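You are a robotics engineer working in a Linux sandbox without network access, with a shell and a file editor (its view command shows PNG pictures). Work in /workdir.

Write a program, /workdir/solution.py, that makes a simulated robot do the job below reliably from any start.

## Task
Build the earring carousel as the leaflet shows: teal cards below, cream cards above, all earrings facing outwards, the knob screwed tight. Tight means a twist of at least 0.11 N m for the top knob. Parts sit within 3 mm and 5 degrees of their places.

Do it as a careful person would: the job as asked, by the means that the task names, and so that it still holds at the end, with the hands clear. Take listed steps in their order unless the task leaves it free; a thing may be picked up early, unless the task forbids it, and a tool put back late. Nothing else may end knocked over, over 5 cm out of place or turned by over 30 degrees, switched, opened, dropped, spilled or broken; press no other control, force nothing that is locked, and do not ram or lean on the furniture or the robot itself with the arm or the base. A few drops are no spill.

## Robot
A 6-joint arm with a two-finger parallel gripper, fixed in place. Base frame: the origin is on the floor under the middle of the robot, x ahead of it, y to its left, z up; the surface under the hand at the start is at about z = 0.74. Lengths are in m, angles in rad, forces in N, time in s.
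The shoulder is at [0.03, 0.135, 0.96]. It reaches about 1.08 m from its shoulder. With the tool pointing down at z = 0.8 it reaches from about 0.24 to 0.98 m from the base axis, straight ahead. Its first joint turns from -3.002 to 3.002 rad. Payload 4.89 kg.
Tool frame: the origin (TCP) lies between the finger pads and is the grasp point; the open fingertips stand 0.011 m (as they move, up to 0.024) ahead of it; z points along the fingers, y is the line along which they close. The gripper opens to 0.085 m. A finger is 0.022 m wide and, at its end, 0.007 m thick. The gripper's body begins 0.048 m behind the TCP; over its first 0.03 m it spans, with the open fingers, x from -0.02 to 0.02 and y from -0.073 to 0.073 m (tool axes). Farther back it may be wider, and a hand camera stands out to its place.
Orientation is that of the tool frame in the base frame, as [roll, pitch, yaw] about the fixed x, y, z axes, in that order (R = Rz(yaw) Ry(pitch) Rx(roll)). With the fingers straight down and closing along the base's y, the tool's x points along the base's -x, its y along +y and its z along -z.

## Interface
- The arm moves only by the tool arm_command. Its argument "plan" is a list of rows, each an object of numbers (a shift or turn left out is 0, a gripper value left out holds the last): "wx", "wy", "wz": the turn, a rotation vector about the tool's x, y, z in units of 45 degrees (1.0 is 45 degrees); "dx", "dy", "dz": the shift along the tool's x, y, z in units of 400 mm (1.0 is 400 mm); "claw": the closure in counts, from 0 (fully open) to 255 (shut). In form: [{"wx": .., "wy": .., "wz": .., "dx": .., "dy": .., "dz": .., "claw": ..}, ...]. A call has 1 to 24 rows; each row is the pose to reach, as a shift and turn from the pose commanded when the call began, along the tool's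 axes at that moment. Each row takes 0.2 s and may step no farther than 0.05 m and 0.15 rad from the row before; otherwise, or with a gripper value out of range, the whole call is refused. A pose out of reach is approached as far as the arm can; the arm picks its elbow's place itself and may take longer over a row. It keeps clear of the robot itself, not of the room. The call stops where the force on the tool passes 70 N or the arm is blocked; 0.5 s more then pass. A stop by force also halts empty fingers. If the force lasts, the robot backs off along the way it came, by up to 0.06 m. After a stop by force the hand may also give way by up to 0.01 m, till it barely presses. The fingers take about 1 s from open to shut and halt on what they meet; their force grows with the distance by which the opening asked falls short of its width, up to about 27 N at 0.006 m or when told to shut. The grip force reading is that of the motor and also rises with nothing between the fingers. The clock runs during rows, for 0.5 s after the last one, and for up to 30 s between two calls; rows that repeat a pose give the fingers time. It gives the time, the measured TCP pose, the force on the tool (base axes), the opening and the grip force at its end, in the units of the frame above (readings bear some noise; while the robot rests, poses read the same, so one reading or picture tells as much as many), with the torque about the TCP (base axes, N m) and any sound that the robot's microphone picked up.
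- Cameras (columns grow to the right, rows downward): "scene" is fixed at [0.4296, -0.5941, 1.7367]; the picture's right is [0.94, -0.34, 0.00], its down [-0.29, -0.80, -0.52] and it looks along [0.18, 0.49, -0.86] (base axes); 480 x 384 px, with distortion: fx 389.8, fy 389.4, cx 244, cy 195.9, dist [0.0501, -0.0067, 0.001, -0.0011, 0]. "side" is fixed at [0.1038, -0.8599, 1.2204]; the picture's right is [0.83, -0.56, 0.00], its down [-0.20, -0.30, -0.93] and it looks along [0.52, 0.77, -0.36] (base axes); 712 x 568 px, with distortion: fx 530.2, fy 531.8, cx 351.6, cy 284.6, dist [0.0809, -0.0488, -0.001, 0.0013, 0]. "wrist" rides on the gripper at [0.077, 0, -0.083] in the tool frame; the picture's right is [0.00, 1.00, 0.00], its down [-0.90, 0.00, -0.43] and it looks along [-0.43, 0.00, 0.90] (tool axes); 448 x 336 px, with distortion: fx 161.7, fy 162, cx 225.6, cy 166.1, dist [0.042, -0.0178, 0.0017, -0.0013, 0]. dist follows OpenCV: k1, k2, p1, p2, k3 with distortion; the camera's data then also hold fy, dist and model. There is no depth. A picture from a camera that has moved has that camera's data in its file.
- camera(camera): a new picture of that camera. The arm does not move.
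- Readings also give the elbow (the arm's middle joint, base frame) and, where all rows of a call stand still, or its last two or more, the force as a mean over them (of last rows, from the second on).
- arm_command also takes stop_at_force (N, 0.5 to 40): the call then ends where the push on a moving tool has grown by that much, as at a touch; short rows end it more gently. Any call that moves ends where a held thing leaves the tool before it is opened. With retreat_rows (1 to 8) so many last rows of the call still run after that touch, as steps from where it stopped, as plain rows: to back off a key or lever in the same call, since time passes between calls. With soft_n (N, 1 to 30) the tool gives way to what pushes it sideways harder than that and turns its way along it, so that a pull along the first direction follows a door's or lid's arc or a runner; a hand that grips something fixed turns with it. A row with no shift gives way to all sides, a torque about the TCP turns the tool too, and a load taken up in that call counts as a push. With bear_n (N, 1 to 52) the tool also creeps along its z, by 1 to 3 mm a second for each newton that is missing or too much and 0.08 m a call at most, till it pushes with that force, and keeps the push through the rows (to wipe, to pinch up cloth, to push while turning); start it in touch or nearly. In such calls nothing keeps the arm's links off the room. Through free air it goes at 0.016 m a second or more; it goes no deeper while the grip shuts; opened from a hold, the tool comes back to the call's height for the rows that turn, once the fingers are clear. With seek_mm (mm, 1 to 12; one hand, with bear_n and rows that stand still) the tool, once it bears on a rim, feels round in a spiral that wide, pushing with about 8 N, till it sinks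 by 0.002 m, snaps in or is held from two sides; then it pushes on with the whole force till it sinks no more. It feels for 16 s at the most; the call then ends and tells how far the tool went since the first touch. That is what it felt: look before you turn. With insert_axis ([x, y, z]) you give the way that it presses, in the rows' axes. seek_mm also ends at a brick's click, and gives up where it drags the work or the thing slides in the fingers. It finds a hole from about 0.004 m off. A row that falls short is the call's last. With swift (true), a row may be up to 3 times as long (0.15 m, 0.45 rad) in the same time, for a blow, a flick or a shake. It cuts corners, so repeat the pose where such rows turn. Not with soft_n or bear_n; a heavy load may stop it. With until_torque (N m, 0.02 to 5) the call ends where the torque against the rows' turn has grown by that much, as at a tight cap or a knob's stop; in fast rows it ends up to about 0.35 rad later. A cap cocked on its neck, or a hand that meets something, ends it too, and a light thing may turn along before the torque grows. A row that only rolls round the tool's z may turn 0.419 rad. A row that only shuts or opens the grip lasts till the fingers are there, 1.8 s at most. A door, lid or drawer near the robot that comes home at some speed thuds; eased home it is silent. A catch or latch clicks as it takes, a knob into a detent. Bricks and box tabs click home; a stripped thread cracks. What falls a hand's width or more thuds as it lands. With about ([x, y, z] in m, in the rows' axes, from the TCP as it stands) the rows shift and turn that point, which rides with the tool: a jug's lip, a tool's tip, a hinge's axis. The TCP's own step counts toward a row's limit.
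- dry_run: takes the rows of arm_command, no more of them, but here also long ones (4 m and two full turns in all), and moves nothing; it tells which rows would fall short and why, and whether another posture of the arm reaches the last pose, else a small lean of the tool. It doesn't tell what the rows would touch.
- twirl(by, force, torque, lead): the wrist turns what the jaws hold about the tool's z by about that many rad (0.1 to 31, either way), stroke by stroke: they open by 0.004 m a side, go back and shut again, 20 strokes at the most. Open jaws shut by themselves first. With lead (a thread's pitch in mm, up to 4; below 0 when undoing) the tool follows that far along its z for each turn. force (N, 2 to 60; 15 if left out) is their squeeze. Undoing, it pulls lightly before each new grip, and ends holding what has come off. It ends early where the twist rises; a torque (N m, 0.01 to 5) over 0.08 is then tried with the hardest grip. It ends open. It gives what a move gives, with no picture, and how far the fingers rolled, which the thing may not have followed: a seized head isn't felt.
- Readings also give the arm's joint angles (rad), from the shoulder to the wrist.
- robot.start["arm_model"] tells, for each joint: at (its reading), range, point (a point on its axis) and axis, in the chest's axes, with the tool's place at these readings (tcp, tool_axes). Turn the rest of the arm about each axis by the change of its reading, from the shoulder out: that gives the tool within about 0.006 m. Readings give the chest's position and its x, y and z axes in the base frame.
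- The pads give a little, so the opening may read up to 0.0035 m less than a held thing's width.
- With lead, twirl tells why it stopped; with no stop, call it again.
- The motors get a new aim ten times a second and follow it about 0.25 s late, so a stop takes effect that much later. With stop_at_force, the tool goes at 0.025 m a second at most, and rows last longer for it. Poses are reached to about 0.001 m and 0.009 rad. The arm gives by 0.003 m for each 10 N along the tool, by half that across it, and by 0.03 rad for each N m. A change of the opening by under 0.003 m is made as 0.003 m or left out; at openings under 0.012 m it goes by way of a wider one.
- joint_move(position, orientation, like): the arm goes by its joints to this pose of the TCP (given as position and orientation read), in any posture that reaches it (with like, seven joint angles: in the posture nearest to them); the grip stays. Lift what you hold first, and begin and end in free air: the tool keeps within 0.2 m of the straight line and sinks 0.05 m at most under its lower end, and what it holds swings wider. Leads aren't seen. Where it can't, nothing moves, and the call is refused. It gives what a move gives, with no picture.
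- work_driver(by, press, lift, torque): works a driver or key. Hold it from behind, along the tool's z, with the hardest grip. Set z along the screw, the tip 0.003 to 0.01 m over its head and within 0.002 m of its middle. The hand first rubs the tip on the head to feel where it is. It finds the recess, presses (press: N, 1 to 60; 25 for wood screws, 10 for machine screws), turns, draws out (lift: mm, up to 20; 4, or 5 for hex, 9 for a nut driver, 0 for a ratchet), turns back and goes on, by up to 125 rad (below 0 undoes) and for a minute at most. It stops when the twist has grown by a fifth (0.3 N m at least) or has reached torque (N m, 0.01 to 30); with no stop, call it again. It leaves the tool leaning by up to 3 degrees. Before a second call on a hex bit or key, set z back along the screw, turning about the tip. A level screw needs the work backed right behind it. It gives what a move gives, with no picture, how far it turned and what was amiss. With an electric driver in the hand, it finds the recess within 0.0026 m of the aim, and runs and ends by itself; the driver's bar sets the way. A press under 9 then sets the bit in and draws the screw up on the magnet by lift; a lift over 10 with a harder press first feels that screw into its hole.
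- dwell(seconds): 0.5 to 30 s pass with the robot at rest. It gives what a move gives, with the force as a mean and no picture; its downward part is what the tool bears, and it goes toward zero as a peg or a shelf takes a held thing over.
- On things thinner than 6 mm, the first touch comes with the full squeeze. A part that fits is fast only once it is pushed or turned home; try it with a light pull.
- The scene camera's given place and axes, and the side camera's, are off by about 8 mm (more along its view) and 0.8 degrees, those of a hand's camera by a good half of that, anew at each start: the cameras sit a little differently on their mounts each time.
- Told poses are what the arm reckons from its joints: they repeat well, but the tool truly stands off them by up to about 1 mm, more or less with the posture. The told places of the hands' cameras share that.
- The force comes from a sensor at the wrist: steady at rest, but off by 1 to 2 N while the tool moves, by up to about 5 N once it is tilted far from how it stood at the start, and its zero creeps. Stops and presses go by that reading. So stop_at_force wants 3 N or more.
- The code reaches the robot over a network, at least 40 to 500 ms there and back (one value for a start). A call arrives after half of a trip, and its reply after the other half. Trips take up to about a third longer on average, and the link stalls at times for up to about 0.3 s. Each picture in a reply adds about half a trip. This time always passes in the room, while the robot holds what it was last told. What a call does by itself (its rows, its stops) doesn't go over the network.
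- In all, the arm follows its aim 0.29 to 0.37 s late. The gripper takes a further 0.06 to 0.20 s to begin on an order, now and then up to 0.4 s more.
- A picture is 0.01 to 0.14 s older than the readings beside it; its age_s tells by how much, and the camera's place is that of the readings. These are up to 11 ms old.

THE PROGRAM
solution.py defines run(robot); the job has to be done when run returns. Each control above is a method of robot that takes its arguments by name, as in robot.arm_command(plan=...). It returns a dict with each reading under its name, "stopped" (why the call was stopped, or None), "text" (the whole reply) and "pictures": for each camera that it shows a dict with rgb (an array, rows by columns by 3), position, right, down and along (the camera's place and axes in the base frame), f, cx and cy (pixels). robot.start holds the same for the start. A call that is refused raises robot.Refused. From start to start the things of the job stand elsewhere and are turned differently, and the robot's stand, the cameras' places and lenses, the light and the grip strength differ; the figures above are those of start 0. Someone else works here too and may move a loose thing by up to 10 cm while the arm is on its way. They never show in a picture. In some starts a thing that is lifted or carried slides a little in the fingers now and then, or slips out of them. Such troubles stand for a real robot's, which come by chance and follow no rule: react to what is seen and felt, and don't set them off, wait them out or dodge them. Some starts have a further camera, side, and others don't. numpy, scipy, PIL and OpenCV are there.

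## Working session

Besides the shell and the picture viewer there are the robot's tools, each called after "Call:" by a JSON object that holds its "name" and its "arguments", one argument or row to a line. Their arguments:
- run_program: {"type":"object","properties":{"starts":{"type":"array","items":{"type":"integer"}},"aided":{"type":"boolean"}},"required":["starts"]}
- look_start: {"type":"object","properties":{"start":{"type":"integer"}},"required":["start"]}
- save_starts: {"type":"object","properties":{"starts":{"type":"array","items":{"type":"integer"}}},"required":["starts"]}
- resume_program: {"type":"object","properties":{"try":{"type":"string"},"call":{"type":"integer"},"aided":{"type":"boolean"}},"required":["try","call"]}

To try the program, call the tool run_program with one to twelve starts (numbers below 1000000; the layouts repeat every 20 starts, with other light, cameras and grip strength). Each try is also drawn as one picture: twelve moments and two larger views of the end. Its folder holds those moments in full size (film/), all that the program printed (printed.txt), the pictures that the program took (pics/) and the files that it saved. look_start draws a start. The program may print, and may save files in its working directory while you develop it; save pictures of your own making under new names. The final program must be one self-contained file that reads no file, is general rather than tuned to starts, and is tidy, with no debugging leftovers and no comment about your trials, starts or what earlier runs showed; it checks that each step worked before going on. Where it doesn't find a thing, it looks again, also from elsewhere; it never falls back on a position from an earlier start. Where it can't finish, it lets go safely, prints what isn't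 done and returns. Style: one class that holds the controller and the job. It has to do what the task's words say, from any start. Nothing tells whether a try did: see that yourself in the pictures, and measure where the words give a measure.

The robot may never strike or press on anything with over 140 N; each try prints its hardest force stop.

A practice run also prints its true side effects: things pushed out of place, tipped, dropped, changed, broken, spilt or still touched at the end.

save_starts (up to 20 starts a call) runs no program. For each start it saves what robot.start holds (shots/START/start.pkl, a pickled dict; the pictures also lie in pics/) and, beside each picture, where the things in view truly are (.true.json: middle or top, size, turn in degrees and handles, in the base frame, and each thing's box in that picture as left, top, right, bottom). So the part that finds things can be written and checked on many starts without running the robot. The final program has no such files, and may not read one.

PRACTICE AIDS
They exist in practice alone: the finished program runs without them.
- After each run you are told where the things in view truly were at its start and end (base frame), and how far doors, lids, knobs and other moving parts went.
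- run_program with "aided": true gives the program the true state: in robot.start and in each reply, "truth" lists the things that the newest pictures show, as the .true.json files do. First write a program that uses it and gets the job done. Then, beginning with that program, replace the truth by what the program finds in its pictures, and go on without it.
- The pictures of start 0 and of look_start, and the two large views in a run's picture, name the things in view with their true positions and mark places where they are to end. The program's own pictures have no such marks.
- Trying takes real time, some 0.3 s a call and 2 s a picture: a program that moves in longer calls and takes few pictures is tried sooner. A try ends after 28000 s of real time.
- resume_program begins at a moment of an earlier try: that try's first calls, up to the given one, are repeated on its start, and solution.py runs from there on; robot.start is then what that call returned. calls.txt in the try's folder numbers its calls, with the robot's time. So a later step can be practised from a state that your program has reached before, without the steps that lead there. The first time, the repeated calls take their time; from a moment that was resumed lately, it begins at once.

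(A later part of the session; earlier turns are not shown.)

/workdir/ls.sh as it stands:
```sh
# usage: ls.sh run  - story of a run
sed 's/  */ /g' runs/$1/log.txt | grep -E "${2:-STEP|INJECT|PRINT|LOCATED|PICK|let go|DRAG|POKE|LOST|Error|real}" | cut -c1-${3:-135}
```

Call:
{"name": "run_program", "arguments": {
  "starts": [44,47,50,53,58,59],
  "aided": true
}}

```text
start 44: the program ran to its end; ended at 1569 s after 508 calls; force stops 0; side effects: none; picture: runs/042_start44/film.png
truly, at the start (base frame, m): carousel foot middle [0.591, -0.166, 0.842], turned -94.0 degrees; bearing ring middle [0.609, 0.194, 0.745], turned 50.0 degrees; spacer tube middle [0.55, 0.229, 0.767], turned -92.0 degrees; large tier middle [0.591, 0.056, 0.76], turned 88.0 degrees; earring card middle [0.754, 0.245, 0.782], turned -78.0 degrees; earring card middle [0.797, 0.046, 0.782], turned -78.0 degrees; earring card middle [0.752, -0.281, 0.782], turned -86.0 degrees; earring card middle [0.756, -0.349, 0.782], turned -86.0 degrees; small tier middle [0.54, -0.413, 0.775], turned 1.0 degrees; earring card middle [0.768, 0.179, 0.782], turned -78.0 degrees; earring card middle [0.811, -0.021, 0.782], turned -78.0 degrees; earring card middle [0.747, -0.213, 0.782], turned -86.0 degrees; earring card middle [0.766, -0.484, 0.782], turned -86.0 degrees; top knob middle [0.743, -0.621, 0.749], turned 9.0 degrees; earring card middle [0.783, 0.112, 0.782], turned -78.0 degrees; card rack middle [0.784, 0.113, 0.751], turned -78.0 degrees
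truly, at the end (base frame, m): carousel foot middle [0.591, -0.166, 0.842], turned -94.0 degrees; bearing ring middle [0.591, -0.167, 0.761], turned 72.0 degrees; spacer tube middle [0.59, -0.166, 0.834], turned -96.0 degrees; large tier middle [0.59, -0.167, 0.786], turned 90.0 degrees; earring card middle [0.59, -0.106, 0.806], turned -180.0 degrees; earring card middle [0.591, -0.227, 0.806], turned 0.0 degrees; earring card middle [0.651, -0.166, 0.806], turned 90.0 degrees; earring card middle [0.53, -0.167, 0.806], turned -90.0 degrees; small tier middle [0.591, -0.167, 0.896], turned -1.0 degrees; earring card middle [0.589, -0.209, 0.901], turned -1.0 degrees; earring card middle [0.633, -0.166, 0.901], turned 89.0 degrees; earring card middle [0.59, -0.125, 0.901], turned 179.0 degrees; earring card middle [0.548, -0.166, 0.901], turned -91.0 degrees; top knob middle [0.591, -0.166, 0.941], turned 13.0 degrees; card rack middle [0.758, -0.348, 0.751], turned -86.0 degrees; earring card middle [0.761, -0.416, 0.782], turned -86.0 degrees
Setback at teal card 2: the arm stopped in row 0: the held thing left the tool.
Setback at the spacer: the arm stopped in row 0: the held thing left the tool.
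Setback at the knob: the fingers did not close on the knob.
Setback at cream card 2: the arm stopped in row 0: the held thing left the tool.
Setback at cream card 2: the arm stopped in row 24: the held thing left the tool; the commanded pose is now the measured one.
The carousel is built.

start 47: the program ran to its end; ended at 732 s after 364 calls; force stops 0; side effects: none; picture: runs/042_start47/film.png
truly, at the start (base frame, m): carousel foot middle [0.448, -0.451, 0.842], turned -22.0 degrees; bearing ring middle [0.634, -0.566, 0.745], turned -15.0 degrees; spacer tube middle [0.526, -0.125, 0.767], turned 50.0 degrees; large tier middle [0.599, -0.327, 0.76], turned 135.0 degrees; earring card middle [0.909, -0.282, 0.782], turned -137.0 degrees; earring card middle [0.759, -0.42, 0.782], turned -137.0 degrees; earring card middle [0.375, -0.733, 0.782], turned -136.0 degrees; earring card middle [0.326, -0.78, 0.782], turned -136.0 degrees; small tier middle [0.242, -0.567, 0.775], turned -41.0 degrees; earring card middle [0.859, -0.328, 0.782], turned -137.0 degrees; earring card middle [0.709, -0.466, 0.782], turned -137.0 degrees; earring card middle [0.424, -0.685, 0.782], turned -136.0 degrees; earring card middle [0.229, -0.875, 0.782], turned -136.0 degrees; top knob middle [0.234, -0.961, 0.749], turned -102.0 degrees
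truly, at the end (base frame, m): carousel foot middle [0.448, -0.451, 0.842], turned -22.0 degrees; bearing ring middle [0.448, -0.451, 0.761], turned -36.0 degrees; spacer tube middle [0.448, -0.451, 0.834], turned 52.0 degrees; large tier middle [0.448, -0.451, 0.786], turned 137.0 degrees; earring card middle [0.642, -0.199, 0.742], turned -136.0 degrees; earring card middle [0.404, -0.409, 0.806], turned -133.0 degrees; earring card middle [0.493, -0.491, 0.806], turned 47.0 degrees; earring card middle [0.372, -0.623, 0.742], turned -36.0 degrees; small tier middle [0.448, -0.451, 0.896], turned -43.0 degrees; earring card middle [0.59, -0.277, 0.742], turned -153.0 degrees; earring card middle [0.709, -0.466, 0.782], turned -137.0 degrees; earring card middle [0.424, -0.685, 0.782], turned -136.0 degrees; earring card middle [0.229, -0.875, 0.782], turned -136.0 degrees; top knob middle [0.234, -0.961, 0.749], turned -102.0 degrees; earring card middle [0.278, -0.828, 0.782], turned -136.0 degrees; card rack middle [0.328, -0.782, 0.751], turned -136.0 degrees
card.
Setback at cream card 1: there is no clear way to take the cream card.
Setback at cream card 2: there is no clear way to take the cream card.
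Setback at cream card 2: there is no clear way to take the cream card.
Setback at cream card 2: there is no clear way to take the cream card.
Setback at cream card 2: there is no clear way to take the cream card.
Setback at cream card 2: there is no clear way to take the cream card.
Setback at cream card 2: there is no clear way to take the cream card.
Setback at cream card 2: there is no clear way to take the cream card.
Setback at cream card 2: there is no clear way to take the cream card.
Setback at cream card 3: there is no clear way to take the cream card.
Setback at cream card 3: there is no clear way to take the cream card.
Setback at cream card 3: there is no clear way to take the cream card.
Setback at cream card 3: there is no clear way to take the cream card.
Setback at cream card 3: there is no clear way to take the cream card.
Setback at cream card 3: there is no clear way to take the cream card.
Setback at cream card 3: there is no clear way to take the cream card.
Setback at cream card 3: there is no clear way to take the cream card.
Setback at cream card 4: there is no clear way to take the cream card.
Setback at cream card 4: there is no clear way to take the cream card.
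Setback at cream card 4: there is no clear way to take the cream card.
Setback at cream card 4: there is no clear way to take the cream card.
Setback at cream card 4: there is no clear way to take the cream card.
Setback at cream card 4: there is no clear way to take the cream card.
Setback at cream card 4: there is no clear way to take the cream card.
Setback at cream card 4: there is no clear way to take the cream card.
Setback at the check of the cream cards: there is no clear way to take the cream card.
Setback at the check of the cream cards: there is no clear way to take the cream card.
Setback at the check of the cream cards: there is no clear way to take the cream card.
Setback at the check of the cream cards: there is no clear way to take the cream card.
Setback at the check of the cream cards: there is no clear way to take the cream card.
Setback at the check of the cream cards: there is no clear way to take the cream card.
Setback at the check of the cream cards: there is no clear way to take the cream card.
Setback at the check of the cream cards: there is no clear way to take the cream card.
The carousel is built.

start 50: the program ran to its end; ended at 2004 s after 901 calls; force stops 0; side effects: ec knob is still touched; picture: runs/042_start50/film.png
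truly, at the start (base frame, m): carousel foot middle [0.607, 0.173, 0.842], turned -102.0 degrees; bearing ring middle [0.756, 0.241, 0.745], turned 83.0 degrees; spacer tube middle [0.913, 0.557, 0.767], turned -125.0 degrees; large tier middle [0.487, 0.422, 0.76], turned -96.0 degrees; earring card middle [0.736, 0.631, 0.782], turned -90.0 degrees; earring card middle [0.736, 0.427, 0.782], turned -90.0 degrees; earring card middle [0.773, 0.076, 0.782], turned -84.0 degrees; earring card middle [0.78, 0.009, 0.782], turned -84.0 degrees; small tier middle [0.64, -0.018, 0.775], turned -117.0 degrees; earring card middle [0.736, 0.563, 0.782], turned -90.0 degrees; earring card middle [0.737, 0.359, 0.782], turned -90.0 degrees; earring card middle [0.766, 0.144, 0.782], turned -84.0 degrees; earring card middle [0.793, -0.127, 0.782], turned -84.0 degrees; top knob middle [0.52, -0.115, 0.749], turned -161.0 degrees; earring card middle [0.786, -0.059, 0.782], turned -84.0 degrees; card rack middle [0.782, 0.009, 0.751], turned -84.0 degrees
truly, at the end (base frame, m): carousel foot middle [0.607, 0.173, 0.842], turned -102.0 degrees; bearing ring middle [0.607, 0.173, 0.761], turned 77.0 degrees; spacer tube middle [0.587, 0.22, 0.783], turned -150.0 degrees; large tier middle [0.607, 0.173, 0.786], turned -114.0 degrees; earring card middle [0.632, 0.228, 0.806], turned 156.0 degrees; earring card middle [0.551, 0.198, 0.806], turned -114.0 degrees; earring card middle [0.663, 0.149, 0.806], turned 66.0 degrees; earring card middle [0.582, 0.118, 0.806], turned -24.0 degrees; small tier middle [0.607, 0.173, 0.841], turned -24.0 degrees; earring card middle [0.735, 0.563, 0.782], turned -90.0 degrees; earring card middle [0.736, 0.359, 0.782], turned -90.0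 degrees; earring card middle [0.767, 0.144, 0.782], turned -84.0 degrees; earring card middle [0.793, -0.127, 0.782], turned -84.0 degrees; top knob middle [0.657, 0.068, 0.966], turned -159.0 degrees; earring card middle [0.787, -0.059, 0.782], turned -84.0 degrees; card rack middle [0.782, 0.009, 0.751], turned -84.0 degrees
Setback at teal card 3: the arm stopped in row 4: the held thing left the tool; the commanded pose is now the measured one.
Setback at teal card 3: the arm stopped in row 0: the held thing left the tool.
Setback at the spacer: the arm stopped in row 0: the held thing left the tool.
Setback at the spacer: there is no clear view of the spacer.
Setback at the spacer: there is no clear view of the spacer.
Setback at the spacer: there is no clear view of the spacer.
Setback at the spacer: there is no clear view of the spacer.
Setback at the spacer: there is no clear view of the spacer.
Setback at the spacer: there is no clear view of the spacer.
Setback at the spacer: there is no clear view of the spacer.
Setback at the small tier: the small tier is not seen in its place.
Setback at the small tier: the small tier is not seen in its place.
Setback at the small tier: the small tier is not seen in its place.
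Setback at the small tier: the small tier is not seen in its place.
Setback at the small tier: the small tier is not seen in its place.
Setback at the small tier: the small tier is not seen in its place.
Setback at the small tier: the arm stopped in row 5: the held thing left the tool; the commanded pose is now the measured one.
Setback at the small tier: the small tier is not seen in its place.
Setback at the knob: the foot is nowhere to be seen.
Setback at the knob: the foot is nowhere to be seen.
Setback at the knob: the foot is nowhere to be seen.
Setback at the knob: the foot is nowhere to be seen.
Setback at the knob: the foot is nowhere to be seen.
elf.robot.arm_command(plan=plan, **options)
                   ~~~~~~~~~~~~~~~~~~~~~~^^^^^^^^^^^^^^^^^^^^^^
  File "solution.py", line 2012, in call
    if s.n>EXP.get('limit',700): raise SystemExit('call limit')
                                 ^^^^^^^^^^^^^^^^^^^^^^^^^^^^^^
SystemExit: call limit

start 53: the program ran to its end; ended at 827 s after 312 calls; force stops 0; side effects: none; picture: runs/042_start53/film.png
truly, at the start (base frame, m): carousel foot middle [0.636, -0.115, 0.842], turned 17.0 degrees; bearing ring middle [0.884, 0.185, 0.745], turned -119.0 degrees; spacer tube middle [0.907, -0.068, 0.767], turned -18.0 degrees; large tier middle [0.611, 0.109, 0.76], turned -112.0 degrees; earring card middle [0.78, 0.195, 0.782], turned -83.0 degrees; earring card middle [0.805, -0.007, 0.782], turned -83.0 degrees; earring card middle [0.839, -0.29, 0.782], turned -92.0 degrees; earring card middle [0.836, -0.358, 0.782], turned -92.0 degrees; small tier middle [0.669, -0.335, 0.775], turned 168.0 degrees; earring card middle [0.788, 0.128, 0.782], turned -83.0 degrees; earring card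 middle [0.814, -0.075, 0.782], turned -83.0 degrees; earring card middle [0.842, -0.222, 0.782], turned -92.0 degrees; earring card middle [0.83, -0.494, 0.782], turned -92.0 degrees; top knob middle [0.628, -0.454, 0.749], turned 80.0 degrees; earring card middle [0.797, 0.06, 0.782], turned -83.0 degrees; card rack middle [0.799, 0.061, 0.751], turned -83.0 degrees
truly, at the end (base frame, m): carousel foot middle [0.636, -0.115, 0.842], turned 17.0 degrees; bearing ring middle [0.637, -0.115, 0.761], turned -155.0 degrees; spacer tube middle [0.636, -0.115, 0.834], turned -23.0 degrees; large tier middle [0.636, -0.115, 0.786], turned -134.0 degrees; earring card middle [0.678, -0.072, 0.806], turned 136.0 degrees; earring card middle [0.592, -0.073, 0.806], turned -134.0 degrees; earring card middle [0.679, -0.158, 0.806], turned 46.0 degrees; earring card middle [0.594, -0.159, 0.806], turned -44.0 degrees; small tier middle [0.636, -0.115, 0.896], turned 136.0 degrees; earring card middle [0.665, -0.085, 0.901], turned 136.0 degrees; earring card middle [0.667, -0.144, 0.901], turned 46.0 degrees; earring card middle [0.606, -0.085, 0.901], turned -134.0 degrees; earring card middle [0.607, -0.146, 0.901], turned -44.0 degrees; top knob middle [0.636, -0.115, 0.941], turned 88.0 degrees; earring card middle [0.797, 0.06, 0.782], turned -83.0 degrees; card rack middle [0.838, -0.358, 0.751], turned -93.0 degrees
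Setback at the large tier: the arm stopped in row 0: the held thing left the tool.
Setback at the spacer: the arm stopped in row 0: the held thing left the tool.
The carousel is built.

start 58: the program ran to its end; ended at 1619 s after 598 calls; force stops 0; side effects: none; picture: runs/042_start58/film.png
truly, at the start (base frame, m): carousel foot middle [0.608, -0.186, 0.842], turned -78.0 degrees; bearing ring middle [0.64, 0.306, 0.745], turned -124.0 degrees; spacer tube middle [0.591, -0.072, 0.767], turned -1.0 degrees; large tier middle [0.543, 0.064, 0.76], turned 109.0 degrees; earring card middle [0.773, 0.221, 0.782], turned -76.0 degrees; earring card middle [0.823, 0.023, 0.782], turned -76.0 degrees; earring card middle [0.753, -0.336, 0.782], turned -89.0 degrees; earring card middle [0.754, -0.404, 0.782], turned -89.0 degrees; small tier middle [0.573, -0.485, 0.775], turned -114.0 degrees; earring card middle [0.79, 0.155, 0.782], turned -76.0 degrees; earring card middle [0.84, -0.043, 0.782], turned -76.0 degrees; earring card middle [0.751, -0.268, 0.782], turned -89.0 degrees; earring card middle [0.758, -0.54, 0.782], turned -89.0 degrees; top knob middle [0.686, -0.365, 0.749], turned -106.0 degrees; earring card middle [0.807, 0.089, 0.782], turned -76.0 degrees; card rack middle [0.809, 0.09, 0.751], turned -76.0 degrees
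truly, at the end (base frame, m): carousel foot middle [0.608, -0.187, 0.842], turned -78.0 degrees; bearing ring middle [0.608, -0.186, 0.761], turned -123.0 degrees; spacer tube middle [0.608, -0.186, 0.834], turned -2.0 degrees; large tier middle [0.608, -0.186, 0.786], turned 90.0 degrees; earring card middle [0.608, -0.247, 0.806], turned 0.0 degrees; earring card middle [0.608, -0.126, 0.806], turned 180.0 degrees; earring card middle [0.547, -0.187, 0.806], turned -90.0 degrees; earring card middle [0.668, -0.188, 0.806], turned 90.0 degrees; small tier middle [0.608, -0.186, 0.896], turned -90.0 degrees; earring card middle [0.608, -0.144, 0.901], turned 180.0 degrees; earring card middle [0.651, -0.186, 0.901], turned -90.0 degrees; earring card middle [0.608, -0.229, 0.901], turned 0.0 degrees; earring card middle [0.565, -0.186, 0.901], turned -90.0 degrees; top knob middle [0.608, -0.187, 0.941], turned -101.0 degrees; card rack middle [0.756, -0.404, 0.751], turned -88.0 degrees; earring card middle [0.807, 0.089, 0.782], turned -76.0 degrees
Setback at the large tier: the arm stopped in row 6: the held thing left the tool; the commanded pose is now the measured one.
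Setback at teal card 1: the arm stopped in row 0: the held thing left the tool.
Setback at teal card 3: the arm stopped in row 0: the held thing left the tool.
Setback at teal card 4: the arm stopped in row 0: the held thing left the tool.
Setback at the check of the teal cards: the teal card is not seen in its place.
Setback at cream card 2: the arm stopped in row 0: the held thing left the tool.
Setback at cream card 3: the arm stopped in row 0: the held thing left the tool.
Setback at cream card 3: the arm stopped in row 16: the held thing left the tool; the commanded pose is now the measured one.
The carousel is built.

start 59: the program ran to its end; ended at 2189 s after 847 calls; force stops 0; side effects: none; picture: runs/042_start59/film.png
truly, at the start (base frame, m): carousel foot middle [0.567, -0.231, 0.842], turned -90.0 degrees; bearing ring middle [0.813, -0.145, 0.745], turned -112.0 degrees; spacer tube middle [0.631, 0.183, 0.767], turned -129.0 degrees; large tier middle [0.498, 0.018, 0.76], turned -176.0 degrees; earring card middle [0.742, 0.18, 0.782], turned -91.0 degrees; earring card middle [0.739, -0.024, 0.782], turned -91.0 degrees; earring card middle [0.746, -0.342, 0.782], turned -77.0 degrees; earring card middle [0.761, -0.408, 0.782], turned -77.0 degrees; small tier middle [0.568, -0.459, 0.775], turned -176.0 degrees; earring card middle [0.741, 0.112, 0.782], turned -91.0 degrees; earring card middle [0.739, -0.092, 0.782], turned -91.0 degrees; earring card middle [0.73, -0.276, 0.782], turned -77.0 degrees; earring card middle [0.793, -0.54, 0.782], turned -77.0 degrees; top knob middle [0.605, -0.357, 0.749], turned 72.0 degrees; earring card middle [0.74, 0.044, 0.782], turned -91.0 degrees; card rack middle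 [0.742, 0.044, 0.751], turned -91.0 degrees
truly, at the end (base frame, m): carousel foot middle [0.567, -0.231, 0.842], turned -90.0 degrees; bearing ring middle [0.567, -0.231, 0.761], turned -157.0 degrees; spacer tube middle [0.567, -0.231, 0.834], turned -124.0 degrees; large tier middle [0.567, -0.231, 0.786], turned 178.0 degrees; earring card middle [0.628, -0.233, 0.806], turned 88.0 degrees; earring card middle [0.57, -0.17, 0.806], turned 178.0 degrees; earring card middle [0.565, -0.289, 0.806], turned -2.0 degrees; earring card middle [0.508, -0.227, 0.806], turned -92.0 degrees; small tier middle [0.567, -0.23, 0.896], turned 91.0 degrees; earring card middle [0.567, -0.188, 0.901], turned -179.0 degrees; earring card middle [0.567, -0.273, 0.901], turned 1.0 degrees; earring card middle [0.524, -0.232, 0.901], turned -89.0 degrees; earring card middle [0.791, -0.618, 0.742], turned -75.0 degrees; top knob middle [0.567, -0.231, 0.941], turned 80.0 degrees; earring card middle [0.778, -0.474, 0.782], turned -77.0 degrees; leaflet middle [0.973, -0.509, 0.873], turned -96.0 degrees
Setback at the large tier: the arm stopped in row 0: the held thing left the tool.
Setback at teal card 3: the arm stopped in row 6: the held thing left the tool; the commanded pose is now the measured one.
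Setback at the small tier: the arm stopped in row 0: the held thing left the tool.
Setback at the small tier: there is no clear way to take the small tier.
Setback at the small tier: the arm stopped in row 1: the held thing left the tool; the commanded pose is now the measured one.
Setback at the small tier: there is no clear way to take the small tier.
Setback at cream card 1: the arm stopped in row 4: the held thing left the tool; the commanded pose is now the measured one.
Setback at cream card 1: there is no clear way to take the cream card.
Setback at cream card 1: there is no clear way to take the cream card.
Setback at cream card 1: there is no clear way to take the cream card.
Setback at cream card 1: there is no clear way to take the cream card.
Setback at cream card 1: there is no clear way to take the cream card.
Setback at cream card 1: there is no clear way to take the cream card.
Setback at cream card 1: there is no clear way to take the cream card.
The carousel is built.
```

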